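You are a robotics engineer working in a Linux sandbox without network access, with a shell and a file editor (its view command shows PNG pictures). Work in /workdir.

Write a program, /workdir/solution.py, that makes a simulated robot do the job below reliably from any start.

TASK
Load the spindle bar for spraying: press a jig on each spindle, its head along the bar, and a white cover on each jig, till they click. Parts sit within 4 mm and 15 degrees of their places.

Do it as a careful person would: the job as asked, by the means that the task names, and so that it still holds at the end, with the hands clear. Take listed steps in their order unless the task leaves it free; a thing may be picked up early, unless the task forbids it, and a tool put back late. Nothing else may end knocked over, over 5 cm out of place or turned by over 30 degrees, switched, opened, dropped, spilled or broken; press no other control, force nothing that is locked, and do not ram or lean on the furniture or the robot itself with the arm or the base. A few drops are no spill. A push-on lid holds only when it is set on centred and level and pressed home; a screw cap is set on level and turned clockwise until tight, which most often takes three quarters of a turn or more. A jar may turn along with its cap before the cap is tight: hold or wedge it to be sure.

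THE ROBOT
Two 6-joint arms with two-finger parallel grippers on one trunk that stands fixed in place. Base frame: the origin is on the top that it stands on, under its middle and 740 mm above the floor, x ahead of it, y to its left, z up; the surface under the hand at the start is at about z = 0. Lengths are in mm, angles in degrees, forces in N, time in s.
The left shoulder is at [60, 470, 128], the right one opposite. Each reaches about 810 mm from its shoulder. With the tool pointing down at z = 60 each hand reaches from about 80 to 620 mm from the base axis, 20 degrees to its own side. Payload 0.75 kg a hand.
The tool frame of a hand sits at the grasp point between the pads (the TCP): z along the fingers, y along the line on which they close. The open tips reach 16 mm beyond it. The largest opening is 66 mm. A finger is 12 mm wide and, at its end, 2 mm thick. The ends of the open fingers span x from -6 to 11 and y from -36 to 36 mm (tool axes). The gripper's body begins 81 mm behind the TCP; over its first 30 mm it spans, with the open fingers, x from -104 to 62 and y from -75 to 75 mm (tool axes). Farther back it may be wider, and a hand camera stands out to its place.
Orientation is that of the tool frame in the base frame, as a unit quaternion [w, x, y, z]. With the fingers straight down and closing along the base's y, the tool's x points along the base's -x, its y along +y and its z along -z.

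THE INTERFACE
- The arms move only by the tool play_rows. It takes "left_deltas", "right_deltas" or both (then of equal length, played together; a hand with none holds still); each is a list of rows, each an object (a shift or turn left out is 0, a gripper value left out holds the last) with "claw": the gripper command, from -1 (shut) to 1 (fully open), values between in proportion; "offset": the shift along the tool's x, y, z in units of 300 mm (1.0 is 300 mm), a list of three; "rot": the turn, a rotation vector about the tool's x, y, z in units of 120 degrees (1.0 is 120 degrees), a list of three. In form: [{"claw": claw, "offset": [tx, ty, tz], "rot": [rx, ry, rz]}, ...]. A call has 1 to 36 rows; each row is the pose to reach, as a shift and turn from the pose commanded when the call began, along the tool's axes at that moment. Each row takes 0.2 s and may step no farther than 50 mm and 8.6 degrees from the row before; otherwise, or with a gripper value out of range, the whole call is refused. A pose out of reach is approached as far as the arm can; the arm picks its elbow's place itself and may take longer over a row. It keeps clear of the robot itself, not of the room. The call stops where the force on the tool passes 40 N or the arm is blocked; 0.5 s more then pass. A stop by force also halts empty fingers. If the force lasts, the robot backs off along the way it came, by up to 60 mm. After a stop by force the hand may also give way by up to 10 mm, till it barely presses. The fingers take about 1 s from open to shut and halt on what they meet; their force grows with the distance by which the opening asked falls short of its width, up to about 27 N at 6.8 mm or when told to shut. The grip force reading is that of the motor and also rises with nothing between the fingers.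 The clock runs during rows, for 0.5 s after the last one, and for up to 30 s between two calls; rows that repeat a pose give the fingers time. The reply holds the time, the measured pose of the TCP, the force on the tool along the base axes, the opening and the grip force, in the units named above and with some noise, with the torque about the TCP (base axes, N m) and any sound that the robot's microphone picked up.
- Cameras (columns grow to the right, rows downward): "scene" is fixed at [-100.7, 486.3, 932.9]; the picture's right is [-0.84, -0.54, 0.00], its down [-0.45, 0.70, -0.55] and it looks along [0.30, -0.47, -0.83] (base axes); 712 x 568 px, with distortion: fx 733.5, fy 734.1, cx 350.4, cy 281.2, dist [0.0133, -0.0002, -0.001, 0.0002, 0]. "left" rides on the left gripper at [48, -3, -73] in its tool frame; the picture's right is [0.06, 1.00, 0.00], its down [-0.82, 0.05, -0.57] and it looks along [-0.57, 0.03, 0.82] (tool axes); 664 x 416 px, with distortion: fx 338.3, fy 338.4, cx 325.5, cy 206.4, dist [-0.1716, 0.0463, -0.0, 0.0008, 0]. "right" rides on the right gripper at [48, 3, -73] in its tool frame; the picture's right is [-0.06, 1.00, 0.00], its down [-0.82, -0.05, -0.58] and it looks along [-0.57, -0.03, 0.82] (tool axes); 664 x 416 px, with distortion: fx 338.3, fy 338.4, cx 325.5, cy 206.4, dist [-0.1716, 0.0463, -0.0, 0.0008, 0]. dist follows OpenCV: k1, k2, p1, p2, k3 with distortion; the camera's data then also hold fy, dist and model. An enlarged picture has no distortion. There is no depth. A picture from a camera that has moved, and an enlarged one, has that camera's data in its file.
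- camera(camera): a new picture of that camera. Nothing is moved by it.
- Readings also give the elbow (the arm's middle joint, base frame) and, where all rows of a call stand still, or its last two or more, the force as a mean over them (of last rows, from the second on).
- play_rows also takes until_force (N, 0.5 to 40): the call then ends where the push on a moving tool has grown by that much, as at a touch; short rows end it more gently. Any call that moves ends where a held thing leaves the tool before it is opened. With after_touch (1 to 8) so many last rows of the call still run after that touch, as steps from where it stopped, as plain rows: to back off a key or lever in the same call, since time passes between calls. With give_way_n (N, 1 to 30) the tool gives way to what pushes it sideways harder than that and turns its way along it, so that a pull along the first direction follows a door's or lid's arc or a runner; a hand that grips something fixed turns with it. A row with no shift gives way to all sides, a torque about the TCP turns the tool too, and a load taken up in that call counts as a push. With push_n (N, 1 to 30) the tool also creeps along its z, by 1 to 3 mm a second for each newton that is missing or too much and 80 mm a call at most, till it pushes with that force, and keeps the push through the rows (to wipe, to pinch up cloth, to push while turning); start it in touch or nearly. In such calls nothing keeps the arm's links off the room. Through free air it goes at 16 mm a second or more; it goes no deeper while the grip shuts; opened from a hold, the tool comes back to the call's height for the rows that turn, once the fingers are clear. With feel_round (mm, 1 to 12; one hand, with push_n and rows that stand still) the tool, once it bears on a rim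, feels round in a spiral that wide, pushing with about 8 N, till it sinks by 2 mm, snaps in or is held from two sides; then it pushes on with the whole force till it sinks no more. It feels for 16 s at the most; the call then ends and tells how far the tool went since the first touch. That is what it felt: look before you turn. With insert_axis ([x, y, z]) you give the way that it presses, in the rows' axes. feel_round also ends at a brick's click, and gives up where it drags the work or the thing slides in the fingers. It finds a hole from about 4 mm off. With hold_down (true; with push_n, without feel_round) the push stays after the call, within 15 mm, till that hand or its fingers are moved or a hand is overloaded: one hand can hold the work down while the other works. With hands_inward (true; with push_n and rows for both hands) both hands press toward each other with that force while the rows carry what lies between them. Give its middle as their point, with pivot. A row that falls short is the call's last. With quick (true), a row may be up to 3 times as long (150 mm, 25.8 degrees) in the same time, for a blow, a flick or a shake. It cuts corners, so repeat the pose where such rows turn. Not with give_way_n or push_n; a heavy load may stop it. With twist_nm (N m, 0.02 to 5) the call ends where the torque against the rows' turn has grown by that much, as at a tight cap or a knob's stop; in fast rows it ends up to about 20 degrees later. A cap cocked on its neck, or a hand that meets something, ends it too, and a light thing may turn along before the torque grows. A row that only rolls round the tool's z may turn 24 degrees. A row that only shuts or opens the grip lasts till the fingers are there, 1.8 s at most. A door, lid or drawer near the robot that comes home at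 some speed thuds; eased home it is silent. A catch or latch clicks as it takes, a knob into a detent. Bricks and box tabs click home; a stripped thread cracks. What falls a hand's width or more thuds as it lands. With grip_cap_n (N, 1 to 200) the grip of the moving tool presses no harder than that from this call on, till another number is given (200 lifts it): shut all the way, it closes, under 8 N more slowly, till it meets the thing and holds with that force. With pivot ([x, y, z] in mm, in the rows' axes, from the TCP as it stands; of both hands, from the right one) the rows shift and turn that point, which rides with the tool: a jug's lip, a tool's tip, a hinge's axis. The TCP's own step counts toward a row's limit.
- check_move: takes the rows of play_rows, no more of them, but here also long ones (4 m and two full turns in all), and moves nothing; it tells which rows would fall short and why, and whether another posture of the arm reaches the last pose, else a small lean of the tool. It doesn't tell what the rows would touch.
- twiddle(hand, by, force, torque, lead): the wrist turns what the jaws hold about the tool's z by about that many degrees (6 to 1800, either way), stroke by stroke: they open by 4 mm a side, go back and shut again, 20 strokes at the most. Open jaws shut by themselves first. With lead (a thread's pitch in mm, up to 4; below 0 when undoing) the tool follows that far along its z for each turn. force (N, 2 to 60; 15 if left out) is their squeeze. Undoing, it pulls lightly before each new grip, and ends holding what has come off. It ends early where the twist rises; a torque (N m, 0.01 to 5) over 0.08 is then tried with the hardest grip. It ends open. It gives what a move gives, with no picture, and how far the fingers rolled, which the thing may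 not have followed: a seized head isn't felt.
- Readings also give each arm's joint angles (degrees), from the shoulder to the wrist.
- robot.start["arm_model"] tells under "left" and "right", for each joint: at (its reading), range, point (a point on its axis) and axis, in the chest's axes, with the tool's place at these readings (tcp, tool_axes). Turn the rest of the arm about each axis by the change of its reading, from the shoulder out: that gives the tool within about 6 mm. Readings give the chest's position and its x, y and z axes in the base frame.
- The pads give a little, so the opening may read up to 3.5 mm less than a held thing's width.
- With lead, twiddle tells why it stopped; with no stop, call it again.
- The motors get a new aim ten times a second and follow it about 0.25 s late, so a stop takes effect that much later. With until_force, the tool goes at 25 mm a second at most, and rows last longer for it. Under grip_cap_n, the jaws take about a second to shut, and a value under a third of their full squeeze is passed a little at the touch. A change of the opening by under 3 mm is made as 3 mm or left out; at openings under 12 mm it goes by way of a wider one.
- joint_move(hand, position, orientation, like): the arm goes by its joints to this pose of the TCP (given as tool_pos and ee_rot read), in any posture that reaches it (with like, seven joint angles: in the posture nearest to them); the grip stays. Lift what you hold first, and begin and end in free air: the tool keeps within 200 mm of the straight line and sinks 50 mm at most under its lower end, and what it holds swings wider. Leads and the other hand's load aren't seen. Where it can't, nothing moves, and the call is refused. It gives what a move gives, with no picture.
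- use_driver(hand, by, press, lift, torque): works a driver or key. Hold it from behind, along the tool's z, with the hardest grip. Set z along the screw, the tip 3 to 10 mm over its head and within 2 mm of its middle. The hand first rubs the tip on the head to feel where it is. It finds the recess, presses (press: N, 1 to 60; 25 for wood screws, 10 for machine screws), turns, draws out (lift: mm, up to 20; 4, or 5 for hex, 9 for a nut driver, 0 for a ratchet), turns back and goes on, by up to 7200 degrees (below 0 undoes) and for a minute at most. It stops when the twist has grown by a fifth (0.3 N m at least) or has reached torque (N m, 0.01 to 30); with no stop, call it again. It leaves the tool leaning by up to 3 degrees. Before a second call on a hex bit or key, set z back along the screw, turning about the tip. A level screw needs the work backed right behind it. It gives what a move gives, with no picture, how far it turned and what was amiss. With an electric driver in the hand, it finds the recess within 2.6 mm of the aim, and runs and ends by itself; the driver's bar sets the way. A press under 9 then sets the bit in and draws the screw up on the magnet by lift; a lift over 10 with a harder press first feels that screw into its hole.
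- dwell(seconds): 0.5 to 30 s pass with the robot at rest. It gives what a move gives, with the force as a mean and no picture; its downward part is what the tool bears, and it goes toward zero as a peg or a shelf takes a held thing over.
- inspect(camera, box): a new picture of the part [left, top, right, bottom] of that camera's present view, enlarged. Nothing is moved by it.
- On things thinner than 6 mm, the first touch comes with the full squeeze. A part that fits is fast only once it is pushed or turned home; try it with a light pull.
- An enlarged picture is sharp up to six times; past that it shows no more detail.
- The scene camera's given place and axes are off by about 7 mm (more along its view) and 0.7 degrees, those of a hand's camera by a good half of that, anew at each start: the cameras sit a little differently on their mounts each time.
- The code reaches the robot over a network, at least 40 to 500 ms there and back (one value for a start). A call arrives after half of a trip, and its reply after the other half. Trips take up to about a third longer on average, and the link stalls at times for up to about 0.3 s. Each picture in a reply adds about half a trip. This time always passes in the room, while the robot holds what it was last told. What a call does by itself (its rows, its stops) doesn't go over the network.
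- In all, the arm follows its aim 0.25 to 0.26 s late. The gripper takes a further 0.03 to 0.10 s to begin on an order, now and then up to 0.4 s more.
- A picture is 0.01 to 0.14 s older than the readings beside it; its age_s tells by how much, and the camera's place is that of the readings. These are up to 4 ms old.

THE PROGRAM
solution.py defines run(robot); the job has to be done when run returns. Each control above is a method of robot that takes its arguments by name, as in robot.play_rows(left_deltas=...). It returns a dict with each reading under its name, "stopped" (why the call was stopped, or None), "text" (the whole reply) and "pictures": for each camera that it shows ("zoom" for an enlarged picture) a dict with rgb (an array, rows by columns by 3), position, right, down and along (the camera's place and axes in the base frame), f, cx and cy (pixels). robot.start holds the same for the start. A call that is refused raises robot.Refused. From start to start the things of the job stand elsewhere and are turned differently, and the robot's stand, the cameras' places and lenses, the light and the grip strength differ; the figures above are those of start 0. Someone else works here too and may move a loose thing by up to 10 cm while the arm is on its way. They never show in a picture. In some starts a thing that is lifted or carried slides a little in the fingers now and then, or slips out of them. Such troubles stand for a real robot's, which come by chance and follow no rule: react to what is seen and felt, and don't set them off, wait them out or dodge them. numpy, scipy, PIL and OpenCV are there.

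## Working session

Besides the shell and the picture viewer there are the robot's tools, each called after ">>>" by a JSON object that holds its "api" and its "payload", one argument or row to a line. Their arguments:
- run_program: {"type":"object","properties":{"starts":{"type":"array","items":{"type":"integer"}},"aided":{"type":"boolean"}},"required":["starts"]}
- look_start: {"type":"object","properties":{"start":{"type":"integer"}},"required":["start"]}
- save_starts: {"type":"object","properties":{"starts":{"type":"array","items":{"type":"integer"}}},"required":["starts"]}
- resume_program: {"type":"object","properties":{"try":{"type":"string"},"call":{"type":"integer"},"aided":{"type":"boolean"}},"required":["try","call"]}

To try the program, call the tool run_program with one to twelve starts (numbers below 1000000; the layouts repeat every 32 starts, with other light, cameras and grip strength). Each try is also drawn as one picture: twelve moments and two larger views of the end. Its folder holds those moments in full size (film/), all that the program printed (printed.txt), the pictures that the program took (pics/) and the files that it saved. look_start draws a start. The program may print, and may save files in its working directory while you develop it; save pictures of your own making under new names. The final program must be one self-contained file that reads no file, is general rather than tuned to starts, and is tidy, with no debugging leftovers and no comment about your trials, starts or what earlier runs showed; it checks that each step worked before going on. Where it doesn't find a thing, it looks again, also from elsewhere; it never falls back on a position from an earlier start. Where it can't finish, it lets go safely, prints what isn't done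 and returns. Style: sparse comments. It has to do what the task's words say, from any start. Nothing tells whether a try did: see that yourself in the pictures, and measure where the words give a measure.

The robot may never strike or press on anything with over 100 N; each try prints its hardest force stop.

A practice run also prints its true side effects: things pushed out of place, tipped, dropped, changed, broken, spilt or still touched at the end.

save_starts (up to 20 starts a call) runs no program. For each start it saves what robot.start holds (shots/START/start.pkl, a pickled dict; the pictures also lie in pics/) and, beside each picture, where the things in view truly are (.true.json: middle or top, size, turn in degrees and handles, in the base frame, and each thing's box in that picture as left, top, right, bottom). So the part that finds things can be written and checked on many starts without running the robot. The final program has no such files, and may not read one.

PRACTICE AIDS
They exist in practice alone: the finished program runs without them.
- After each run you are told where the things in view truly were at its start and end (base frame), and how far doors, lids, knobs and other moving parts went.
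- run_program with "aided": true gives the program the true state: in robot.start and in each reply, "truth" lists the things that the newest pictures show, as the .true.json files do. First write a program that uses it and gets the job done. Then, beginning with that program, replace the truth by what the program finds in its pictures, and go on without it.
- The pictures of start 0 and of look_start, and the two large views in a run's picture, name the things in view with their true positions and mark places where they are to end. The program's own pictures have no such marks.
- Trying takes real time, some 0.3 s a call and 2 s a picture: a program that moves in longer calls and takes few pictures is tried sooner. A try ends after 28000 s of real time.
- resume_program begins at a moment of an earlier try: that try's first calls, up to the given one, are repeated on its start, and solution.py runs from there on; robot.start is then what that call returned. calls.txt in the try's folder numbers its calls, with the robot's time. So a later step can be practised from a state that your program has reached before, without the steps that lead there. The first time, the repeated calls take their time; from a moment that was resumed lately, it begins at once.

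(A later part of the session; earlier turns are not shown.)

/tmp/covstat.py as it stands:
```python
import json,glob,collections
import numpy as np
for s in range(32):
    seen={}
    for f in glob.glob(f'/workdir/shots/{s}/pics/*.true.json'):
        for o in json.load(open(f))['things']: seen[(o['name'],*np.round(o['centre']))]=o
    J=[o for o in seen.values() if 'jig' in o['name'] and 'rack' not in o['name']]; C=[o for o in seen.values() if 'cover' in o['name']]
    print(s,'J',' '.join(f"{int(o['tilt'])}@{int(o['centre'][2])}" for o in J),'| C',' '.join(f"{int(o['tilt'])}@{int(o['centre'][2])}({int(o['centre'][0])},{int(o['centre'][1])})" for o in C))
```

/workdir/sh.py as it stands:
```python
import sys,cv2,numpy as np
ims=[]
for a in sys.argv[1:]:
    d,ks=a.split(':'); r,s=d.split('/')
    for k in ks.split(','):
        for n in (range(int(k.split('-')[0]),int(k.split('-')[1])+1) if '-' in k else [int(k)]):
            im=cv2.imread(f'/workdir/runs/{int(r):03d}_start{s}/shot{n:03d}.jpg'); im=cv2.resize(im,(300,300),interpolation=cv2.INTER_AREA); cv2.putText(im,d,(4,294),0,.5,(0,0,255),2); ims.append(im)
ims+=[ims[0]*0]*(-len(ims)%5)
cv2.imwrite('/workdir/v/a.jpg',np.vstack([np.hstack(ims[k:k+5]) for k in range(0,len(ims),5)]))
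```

View /workdir/v/a.jpg

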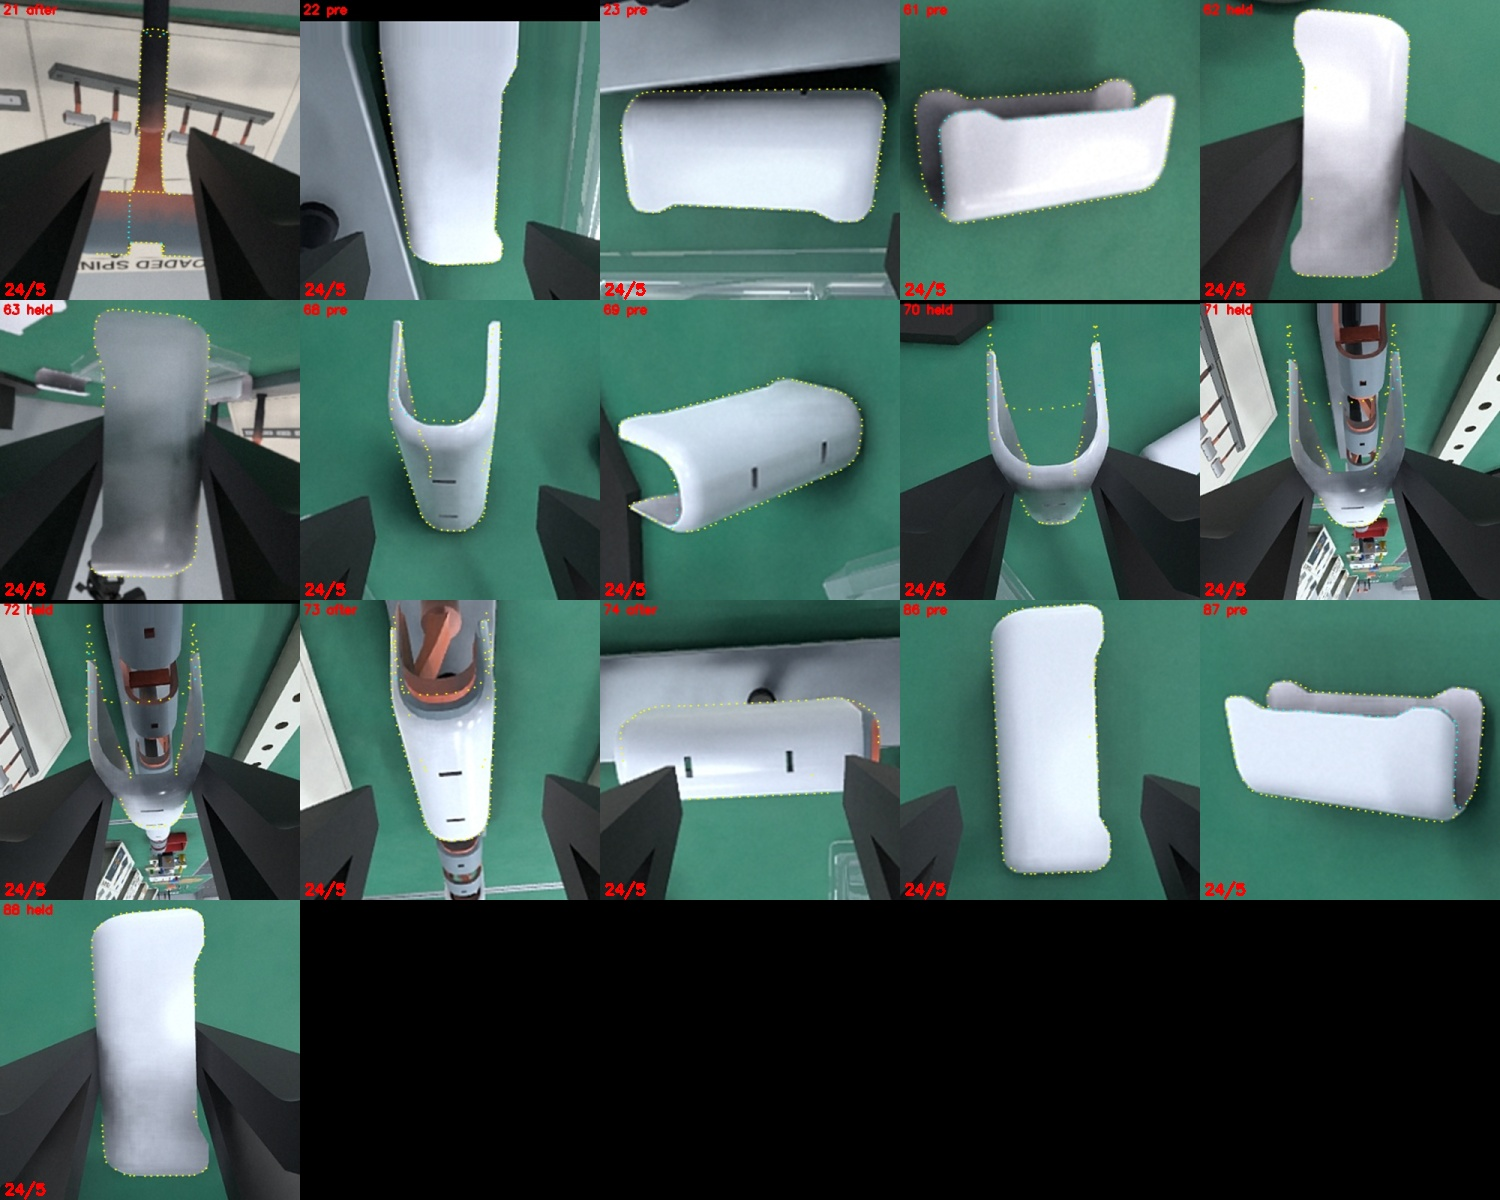

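```bash
cd /workdir && cat dev/covstat.py | head -30; for s in 21 22 20 1; do echo == $s; python dev/covstat.py runs/024_start$s | cut -c1-220; done
```

```text
import re,sys,glob
for d in sys.argv[1:]:
    L=[re.sub(r'^(\[\d+\])+','',l.rstrip()) + ('  @'+re.findall(r'^(?:\[(\d+)\])+',l)[0] if l.startswith('[') else '') for l in open(d+'/log.txt')]
    print('==',d)
    cur=None; out=[]
    for l in L:
        if l.startswith('MOVE'):
            if cur: out.append(cur)
            m=re.match(r'MOVE (\w)\w+ (\w)\w+ \[(.*?)\] (.*?) ([\d.]+) tip\[(.*?)\] a\[(.*?)\] x\[(.*?)\] ([\d.]+)',l)
            c=[round(float(x)) for x in m.group(3).split()]
            tgt=re.sub(r'array|[\s\[\]()]','',m.group(4))
            cur=f"{m.group(1)}{m.group(2)} {c} -> {tgt} c{m.group(5)} tip{[int(x) for x in m.group(6).split()]} a{[float(x) for x in m.group(7).split()]}".replace(', ',',')
        elif cur is None: continue
        elif l.startswith(' examine'):
            s=l.split('  @')[0].split()[-1]; cur+=f" ex{s}"
            v=[float(x) for x in re.findall(r'-?\d+\.\d*',l.split(']')[0].split('[')[1])]
            if max(map(abs,v))>7: cur+='!'+str([round(x) for x in v]).replace(' ','')
        elif l.startswith(' grasp'):
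            m=re.search(r'opening ([\d.]+) ([\d.]+)',l); cur+=f" op{m.group(1)}/{m.group(2)}"+(' @'+l.split('@')[1] if '@' in l else '')
        elif l.startswith('TROUBLE'): cur+=' T:'+l[8:60]
        elif l.startswith(' REPLAN'): cur+=' RP'
        elif l.startswith(' seat'): cur+=' seat'+l[6]
        elif l.startswith('SURVEY'): cur+=' S'
        elif l.startswith('ASIDE'): cur+=' ASIDE'
        elif l.startswith('PRESS'): cur+=' PRESS'
        elif 'thud' in l or 'pop' in l: cur+=' '+('THUD' if 'thud' in l else 'POP')
    out.append(cur)
    for o in out:
        if o[1]=='j' and o.endswith('seatT'): continue
        print(o[:260])
== 21
== runs/024_start21
lj [328,349,9] -> 385.,403.3,0.,1.,0.1 c10.0 tip[0,-3,27] a[0.0,-1.0,0.3] ex0.68 op10.5/12 @23
lj [112,322,9] -> 320.,410.,0.,1.,0.1 c24.7 tip[20,-2,27] a[0.0,-0.9,0.5] ex0.62 op10.5/52 @33 RP
lj [320,360,9] -> 2 c2.0 tip[0,-2,25] a[0.0,-0.9,-0.5] ex0.13![-7,0,-2,0,12,1] T:Lost a jig isn't where it was  @37 S
lj [459,158,43] -> 316.7,375.,0.5,-0.9,0. c20.0 tip[-1,0,27] a[-0.6,0.4,0.7] ex0.62 op11.1/12 @45
lj [360,400,10] -> 1 c2.8 tip[0,2,25] a[0.2,0.8,-0.6] ex0.74![-10,0,0,0,6,0]
rc [230,-130,19] -> 0 c5.2 tip[0,0,-2] a[0.0,0.0,-1.0] ex0.71 op23.5/24.2 @57 seatT
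rc [150,62,12] -> 160.,80.,-1.,0.,0. c9.0 tip[4,7,1] a[0.5,0.9,-0.0] ex0.94 op28.1/28.8 @63
lc [160,80,36] -> 5 c2.1 tip[5,0,-3] a[0.7,0.0,-0.7] ex0.64 op23.8/24.2 @67 RP RP T:Trouble it isn't clear how a cover lies in the finge RP seatT S
rc [364,-315,12] -> 360.,-360.,-1.,0.,0. c9.2 tip[4,7,1] a[0.5,0.9,-0.0] ex0.95 op28.6/28.8 @75
rc [360,-360,36] -> 2 c2.0 tip[3,0,-4] a[0.5,0.0,-0.9] T:NoWay no free way
rc [360,-360,36] -> 1 c6.7 tip[-7,0,-3] a[0.7,0.0,-0.7] ex0.76 op24.0/24.2 @79 seatT
rc [128,-24,12] -> 160.,80.,1.,0.,0. c9.3 tip[-4,-8,1] a[-0.5,-0.9,-0.0] ex0.91 op28.1/28.8 @85
lc [160,80,36] -> 5 c2.1 tip[-5,0,-3] a[-0.7,0.0,-0.7] ex0.66 op23.5/24.2 @89 T:Trouble it isn't clear how a cover lies in the finge RP seatT S
lc [80,-251,12] -> 160.,40.,-1.,0.,0. c10.6 tip[6,-6,1] a[0.7,-0.7,-0.0] ex0.75 op29.4/28.8 @95
rc [160,40,36] -> 2 c1.8 tip[3,0,-4] a[0.5,0.0,-0.9] ex0.67 op23.5/24.2 @99 seatT
lc [70,187,12] -> 320.,240.,1.,0.,0. c11.4 tip[-4,-8,1] a[-0.5,-0.9,-0.0] ex0.94 op28.1/28.8 @105
lc [320,240,36] -> 4 c3.3 tip[0,0,2] a[-0.7,0.0,-0.7] ex0.83 op23.5/24.2 @109 seatT S
== 22
== runs/024_start22
lj [144,164,9] -> 4 c1.1 tip[0,-2,25] a[0.0,-0.9,-0.5] ex0.81 op10.8/12 @1 RP
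rj [388,-197,9] -> 310.,-320.,0.,1.,0.1 c8.6 tip[0,-3,25] a[0.0,-1.0,-0.3] ex0.83 op10.8/12 @18
rc [353,44,12] -> 120.,-40.,1.,0.,0. c9.1 tip[-4,-8,1] a[-0.5,-0.9,-0.0] ex0.96 op28.7/28.8 @22
lc [384,-57,12] -> 240.,120.,-1.,0.,0. c22.4 tip[13,2,1] a[0.5,0.9,-0.0] ex0.91 op23.4/29.0
lc [120,-40,36] -> 4 c1.6 tip[-3,0,-4] a[-0.5,0.0,-0.9] ex0.81 op23.8/24.2 @54 seatF PRESS seatT
rc [240,120,36] -> 0 c2.5 tip[5,0,-3] a[0.7,0.0,-0.7] ex0.66![-2,-6,-4,16,0,0]
lc [235,123,39] -> 5 c3.0 tip[5,0,-3] a[0.7,0.0,-0.7] ex0.79![5,0,0,80,0,2]
lc [236,125,35] -> 3 c1.6 tip[3,0,-4] a[0.5,0.0,-0.9] ex0.7 op23.8/24.2 @65 seatT
rc [302,-276,12] -> 360.,-240.,1.,0.,0. c8.8 tip[-4,-8,1] a[-0.5,-0.9,-0.0] ex0.94 op28.0/28.8 @71
rc [360,-240,36] -> 0 c1.7 tip[-3,0,-4] a[-0.5,0.0,-0.9] ex0.57 op24.1/24.2 @75 seatT
rc [200,-8,12] -> 120.,80.,-1.,0.,0. c10.4 tip[16,7,1] a[0.5,0.9,-0.0] ex0.96 op28.3/28.8 @81
lc [120,80,36] -> 5 c1.7 tip[3,0,-4] a[0.5,0.0,-0.9] ex0.56![1,-8,-9,2,0,0]
lc [117,68,36] -> 5 c1.7 tip[3,0,-4] a[0.5,0.0,-0.9] ex0.78![0,-4,4,-44,-2,-1]
lc [121,66,35] -> 5 c2.2 tip[3,0,-4] a[0.5,0.0,-0.9] ex0.84 op23.4/24.2 @89 seatT
rc [234,35,12] -> 120.,-40.,-1.,0.,0. c9.1 tip[4,-7,1] a[0.5,-0.9,-0.0] ex0.92 op28.7/28.8 @95
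rc [120,-40,36] -> 1 c2.0 tip[3,0,-4] a[0.5,0.0,-0.9] ex0.63 op24.1/24.2 @99 seatT
lc [249,220,12] -> 200.,80.,-1.,0.,0. c23.0 tip[-20,6,0] a[0.7,0.7,-0.0] ex0.73 op30.1/31.400000000000002 @105
lc [200,80,36] -> 2 c1.8 tip[3,0,-4] a[0.5,0.0,-0.9] ex0.7 op23.4/24.2 @109 seatT S
== 20
== runs/024_start20
rc [392,-86,12] -> 360.,-320.,1.,0.,0. c39.6 tip[25,3,0] a[-0.3,1.0,-0.0] ex0.95 op28.4/31.6 @14
lj [353,374,33] -> 95.,163.3,0.,-1.,0. c7.5 tip[0,9,26] a[0.0,1.0,0.0] ex0.84 op10.4/12 @24
lj [357,115,9] -> 156.7,95.,0.,1.,0.1 c10.1 tip[0,-2,52] a[0.0,-1.0,0.3] ex0.77 op10.1/10.5 @34
rc [360,-320,36] -> 0 c3.1 tip[-5,0,-3] a[-0.7,0.0,-0.7] ex0.65 op23.8/24.2 @50 seatT
rc [247,-205,19] -> 1 c5.5 tip[1,0,0] a[0.3,0.0,-1.0] ex0.79 op23.8/24.2 @56 seatT
rc [207,31,12] -> 160.,0.,1.,0.,0. c8.6 tip[-4,-8,1] a[-0.5,-0.9,-0.0] ex0.91 op28.4/28.8 @62
lc [160,0,36] -> 4 c1.6 tip[-3,0,-4] a[-0.5,0.0,-0.9] ex0.82 op23.8/24.2 @66 seatT
rc [279,-353,12] -> 360.,-360.,1.,0.,0. c9.4 tip[-4,8,1] a[-0.5,0.9,-0.0] ex0.93 op28.4/28.8 @72
rc [360,-360,36] -> 2 c1.8 tip[-3,0,-4] a[-0.5,0.0,-0.9] ex0.68 op23.8/24.2 @76 seatT
rc [123,-110,12] -> 200.,80.,1.,0.,0. c9.7 tip[-4,8,1] a[-0.5,0.9,-0.0] ex0.91 op28.1/28.8 @82
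lc [200,80,36] -> 3 c1.7 tip[-3,0,-4] a[-0.5,0.0,-0.9] ex0.79 op23.8/24.2 @86 seatT
rc [202,-67,12] -> 120.,40.,-1.,0.,0. c9.9 tip[-10,9,1] a[0.3,1.0,-0.0] ex0.95 op28.4/28.8 @92
lc [120,40,36] -> 5 c1.7 tip[3,0,-4] a[0.5,0.0,-0.9] ex0.81 op23.8/24.2 @96 seatT S
== 1
== runs/024_start1
lj [364,332,9] -> 243.3,105.,0.,1.,0.1 c8.2 tip[0,-5,26] a[0.0,-1.0,0.0] ex0.69 op10.6/12 @19
rc [379,52,12] -> 360.,-240.,1.,0.,0. c21.6 tip[11,3,1] a[-0.3,1.0,-0.0] ex0.98 op29.9/29.0 @30
rc [360,-240,36] -> 1 c2.5 tip[-3,0,-4] a[-0.5,0.0,-0.9] ex0.68 op23.8/24.2 @46 seatT
rc [322,-162,19] -> 0 c5.4 tip[0,0,-2] a[0.0,0.0,-1.0] ex0.77 op23.7/24.2 @52 seatT
lc [239,-162,19] -> 3 c6.5 tip[1,0,1] a[0.5,0.0,-0.9] ex0.68 op23.7/24.2 @58 seatT
rc [298,-291,12] -> 360.,-240.,1.,0.,0. c9.1 tip[-4,8,1] a[-0.5,0.9,-0.0] ex0.93 op27.5/28.8 @64
rc [360,-240,36] -> 2 c2.0 tip[-3,0,-4] a[-0.5,0.0,-0.9] ex0.81 op23.7/24.2 @68 seatT
lc [208,187,12] -> 160.,120.,1.,0.,0. c9.2 tip[-4,-8,1] a[-0.5,-0.9,-0.0] ex0.92 op28.6/28.8 @74
lc [160,120,36] -> 5 c2.2 tip[-5,0,-3] a[-0.7,0.0,-0.7] ex0.62 op23.7/24.2 @78 seatT
rc [227,-299,12] -> 120.,-40.,1.,0.,0. c9.3 tip[-4,-8,1] a[-0.5,-0.9,-0.0] ex0.92 op28.8/28.8 @84
lc [120,-40,36] -> 4 c1.6 tip[-3,0,-4] a[-0.5,0.0,-0.9] ex0.69 op23.7/24.2 @88 seatT S
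```

```bash
cd /workdir && grep -A22 "MOVE left cover \[160" runs/024_start21/log.txt | grep -v "^   F" | cut -c1-200 | head -52; python sh.py 24/21:67-74,89-94 24/22:54-59
```

```text
(no output)
```

View /workdir/v/a.jpg

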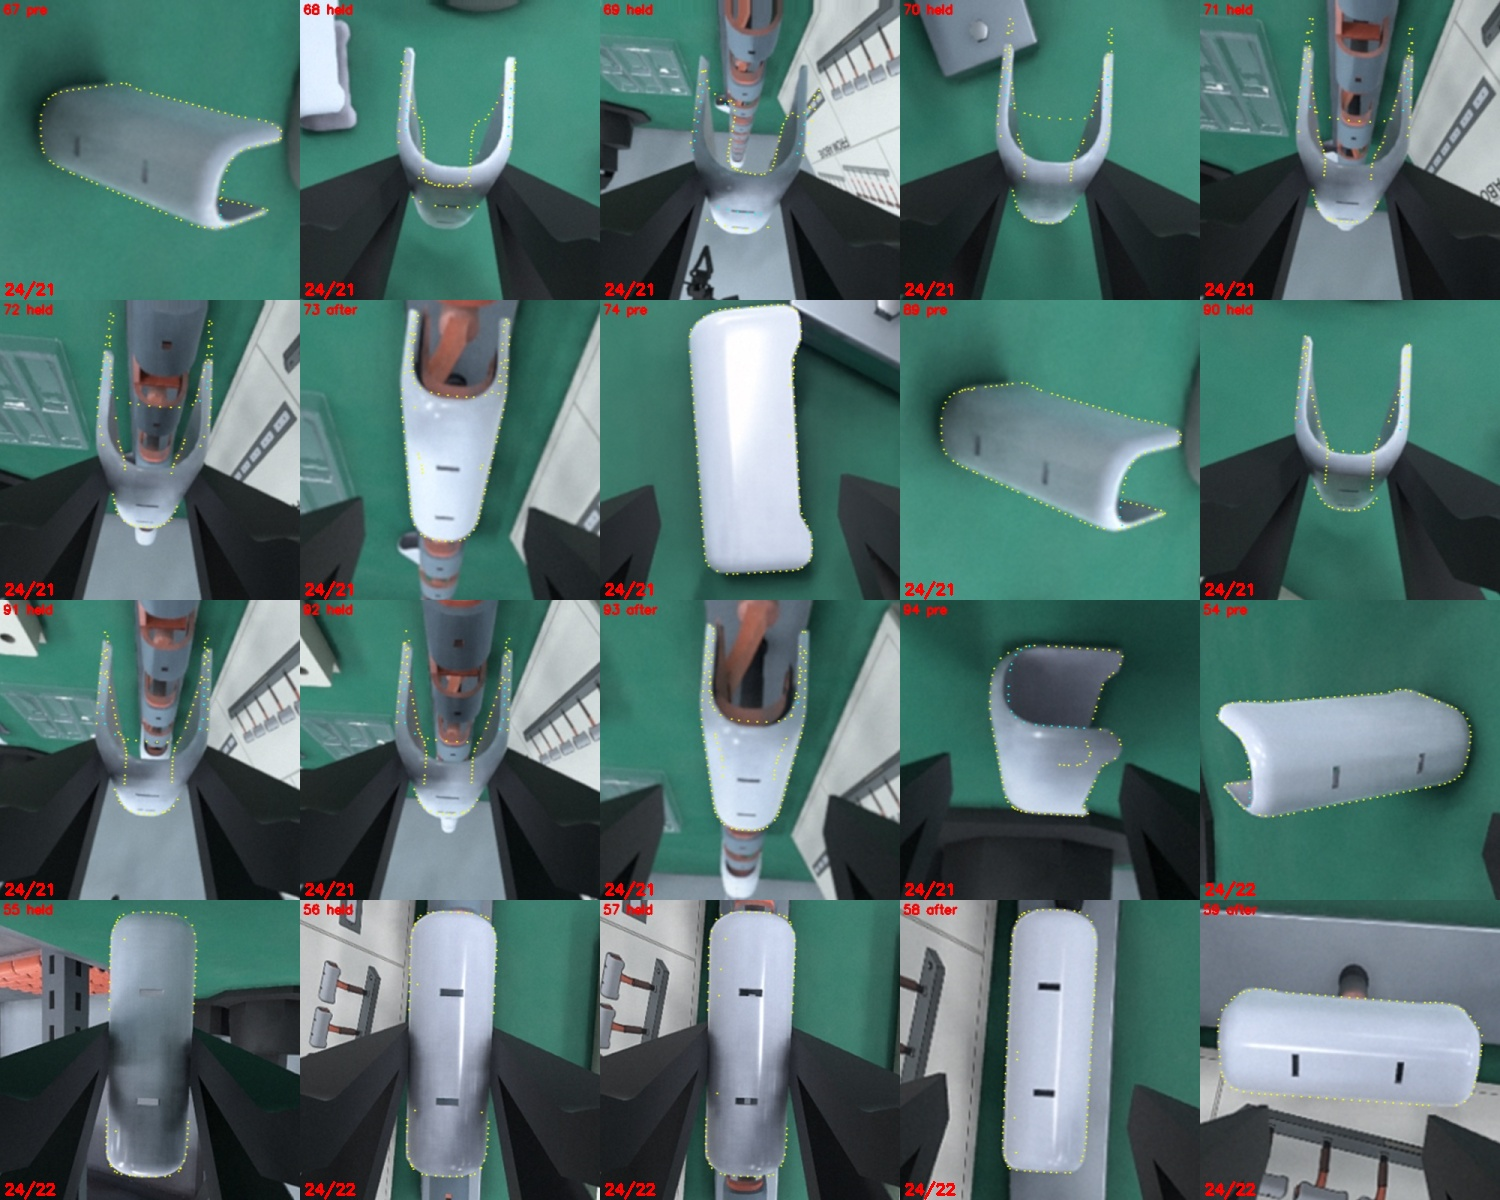

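```bash
cd /workdir && grep -c "left the tool" runs/019_start*/log.txt runs/020*/log.txt runs/024*/log.txt; grep -h "SURVEY" runs/01[89]*/log.txt runs/02[04]*/log.txt | grep -o "[jc]\[[-0-9]*, [-0-9]*, \([4-9][0-9]\|1[0-9][0-9]\)\][0-9.]*" | sort | uniq | tr '\n' ' '; python sh.py 24/5:52-53,89-90
```

```text
runs/019_start1/log.txt:0
runs/019_start14/log.txt:0
runs/019_start22/log.txt:2
runs/019_start25/log.txt:0
runs/019_start5/log.txt:2
runs/020_start33/log.txt:8
runs/020_start37/log.txt:9
runs/020_start47/log.txt:0
runs/020_start52/log.txt:0
runs/020_start54/log.txt:0
runs/024_start1/log.txt:0
runs/024_start20/log.txt:0
runs/024_start21/log.txt:0
runs/024_start22/log.txt:0
runs/024_start5/log.txt:6
c[208, 530, 42]0.55 c[250, 522, 76]0.56 c[344, 526, 89]0.69 c[351, 529, 68]0.54 j[-14, -56, 92]0.39 j[247, 60, 55]0.58 j[28, -68, 107]0.39 j[297, 110, 55]0.55 j[297, 111, 55]0.54 j[297, 111, 55]0.64 j[437, 353, 50]0.63 j[438, 353, 50]0.65 j[459, 158, 43]0.62 j[459, 158, 43]0.67 
```

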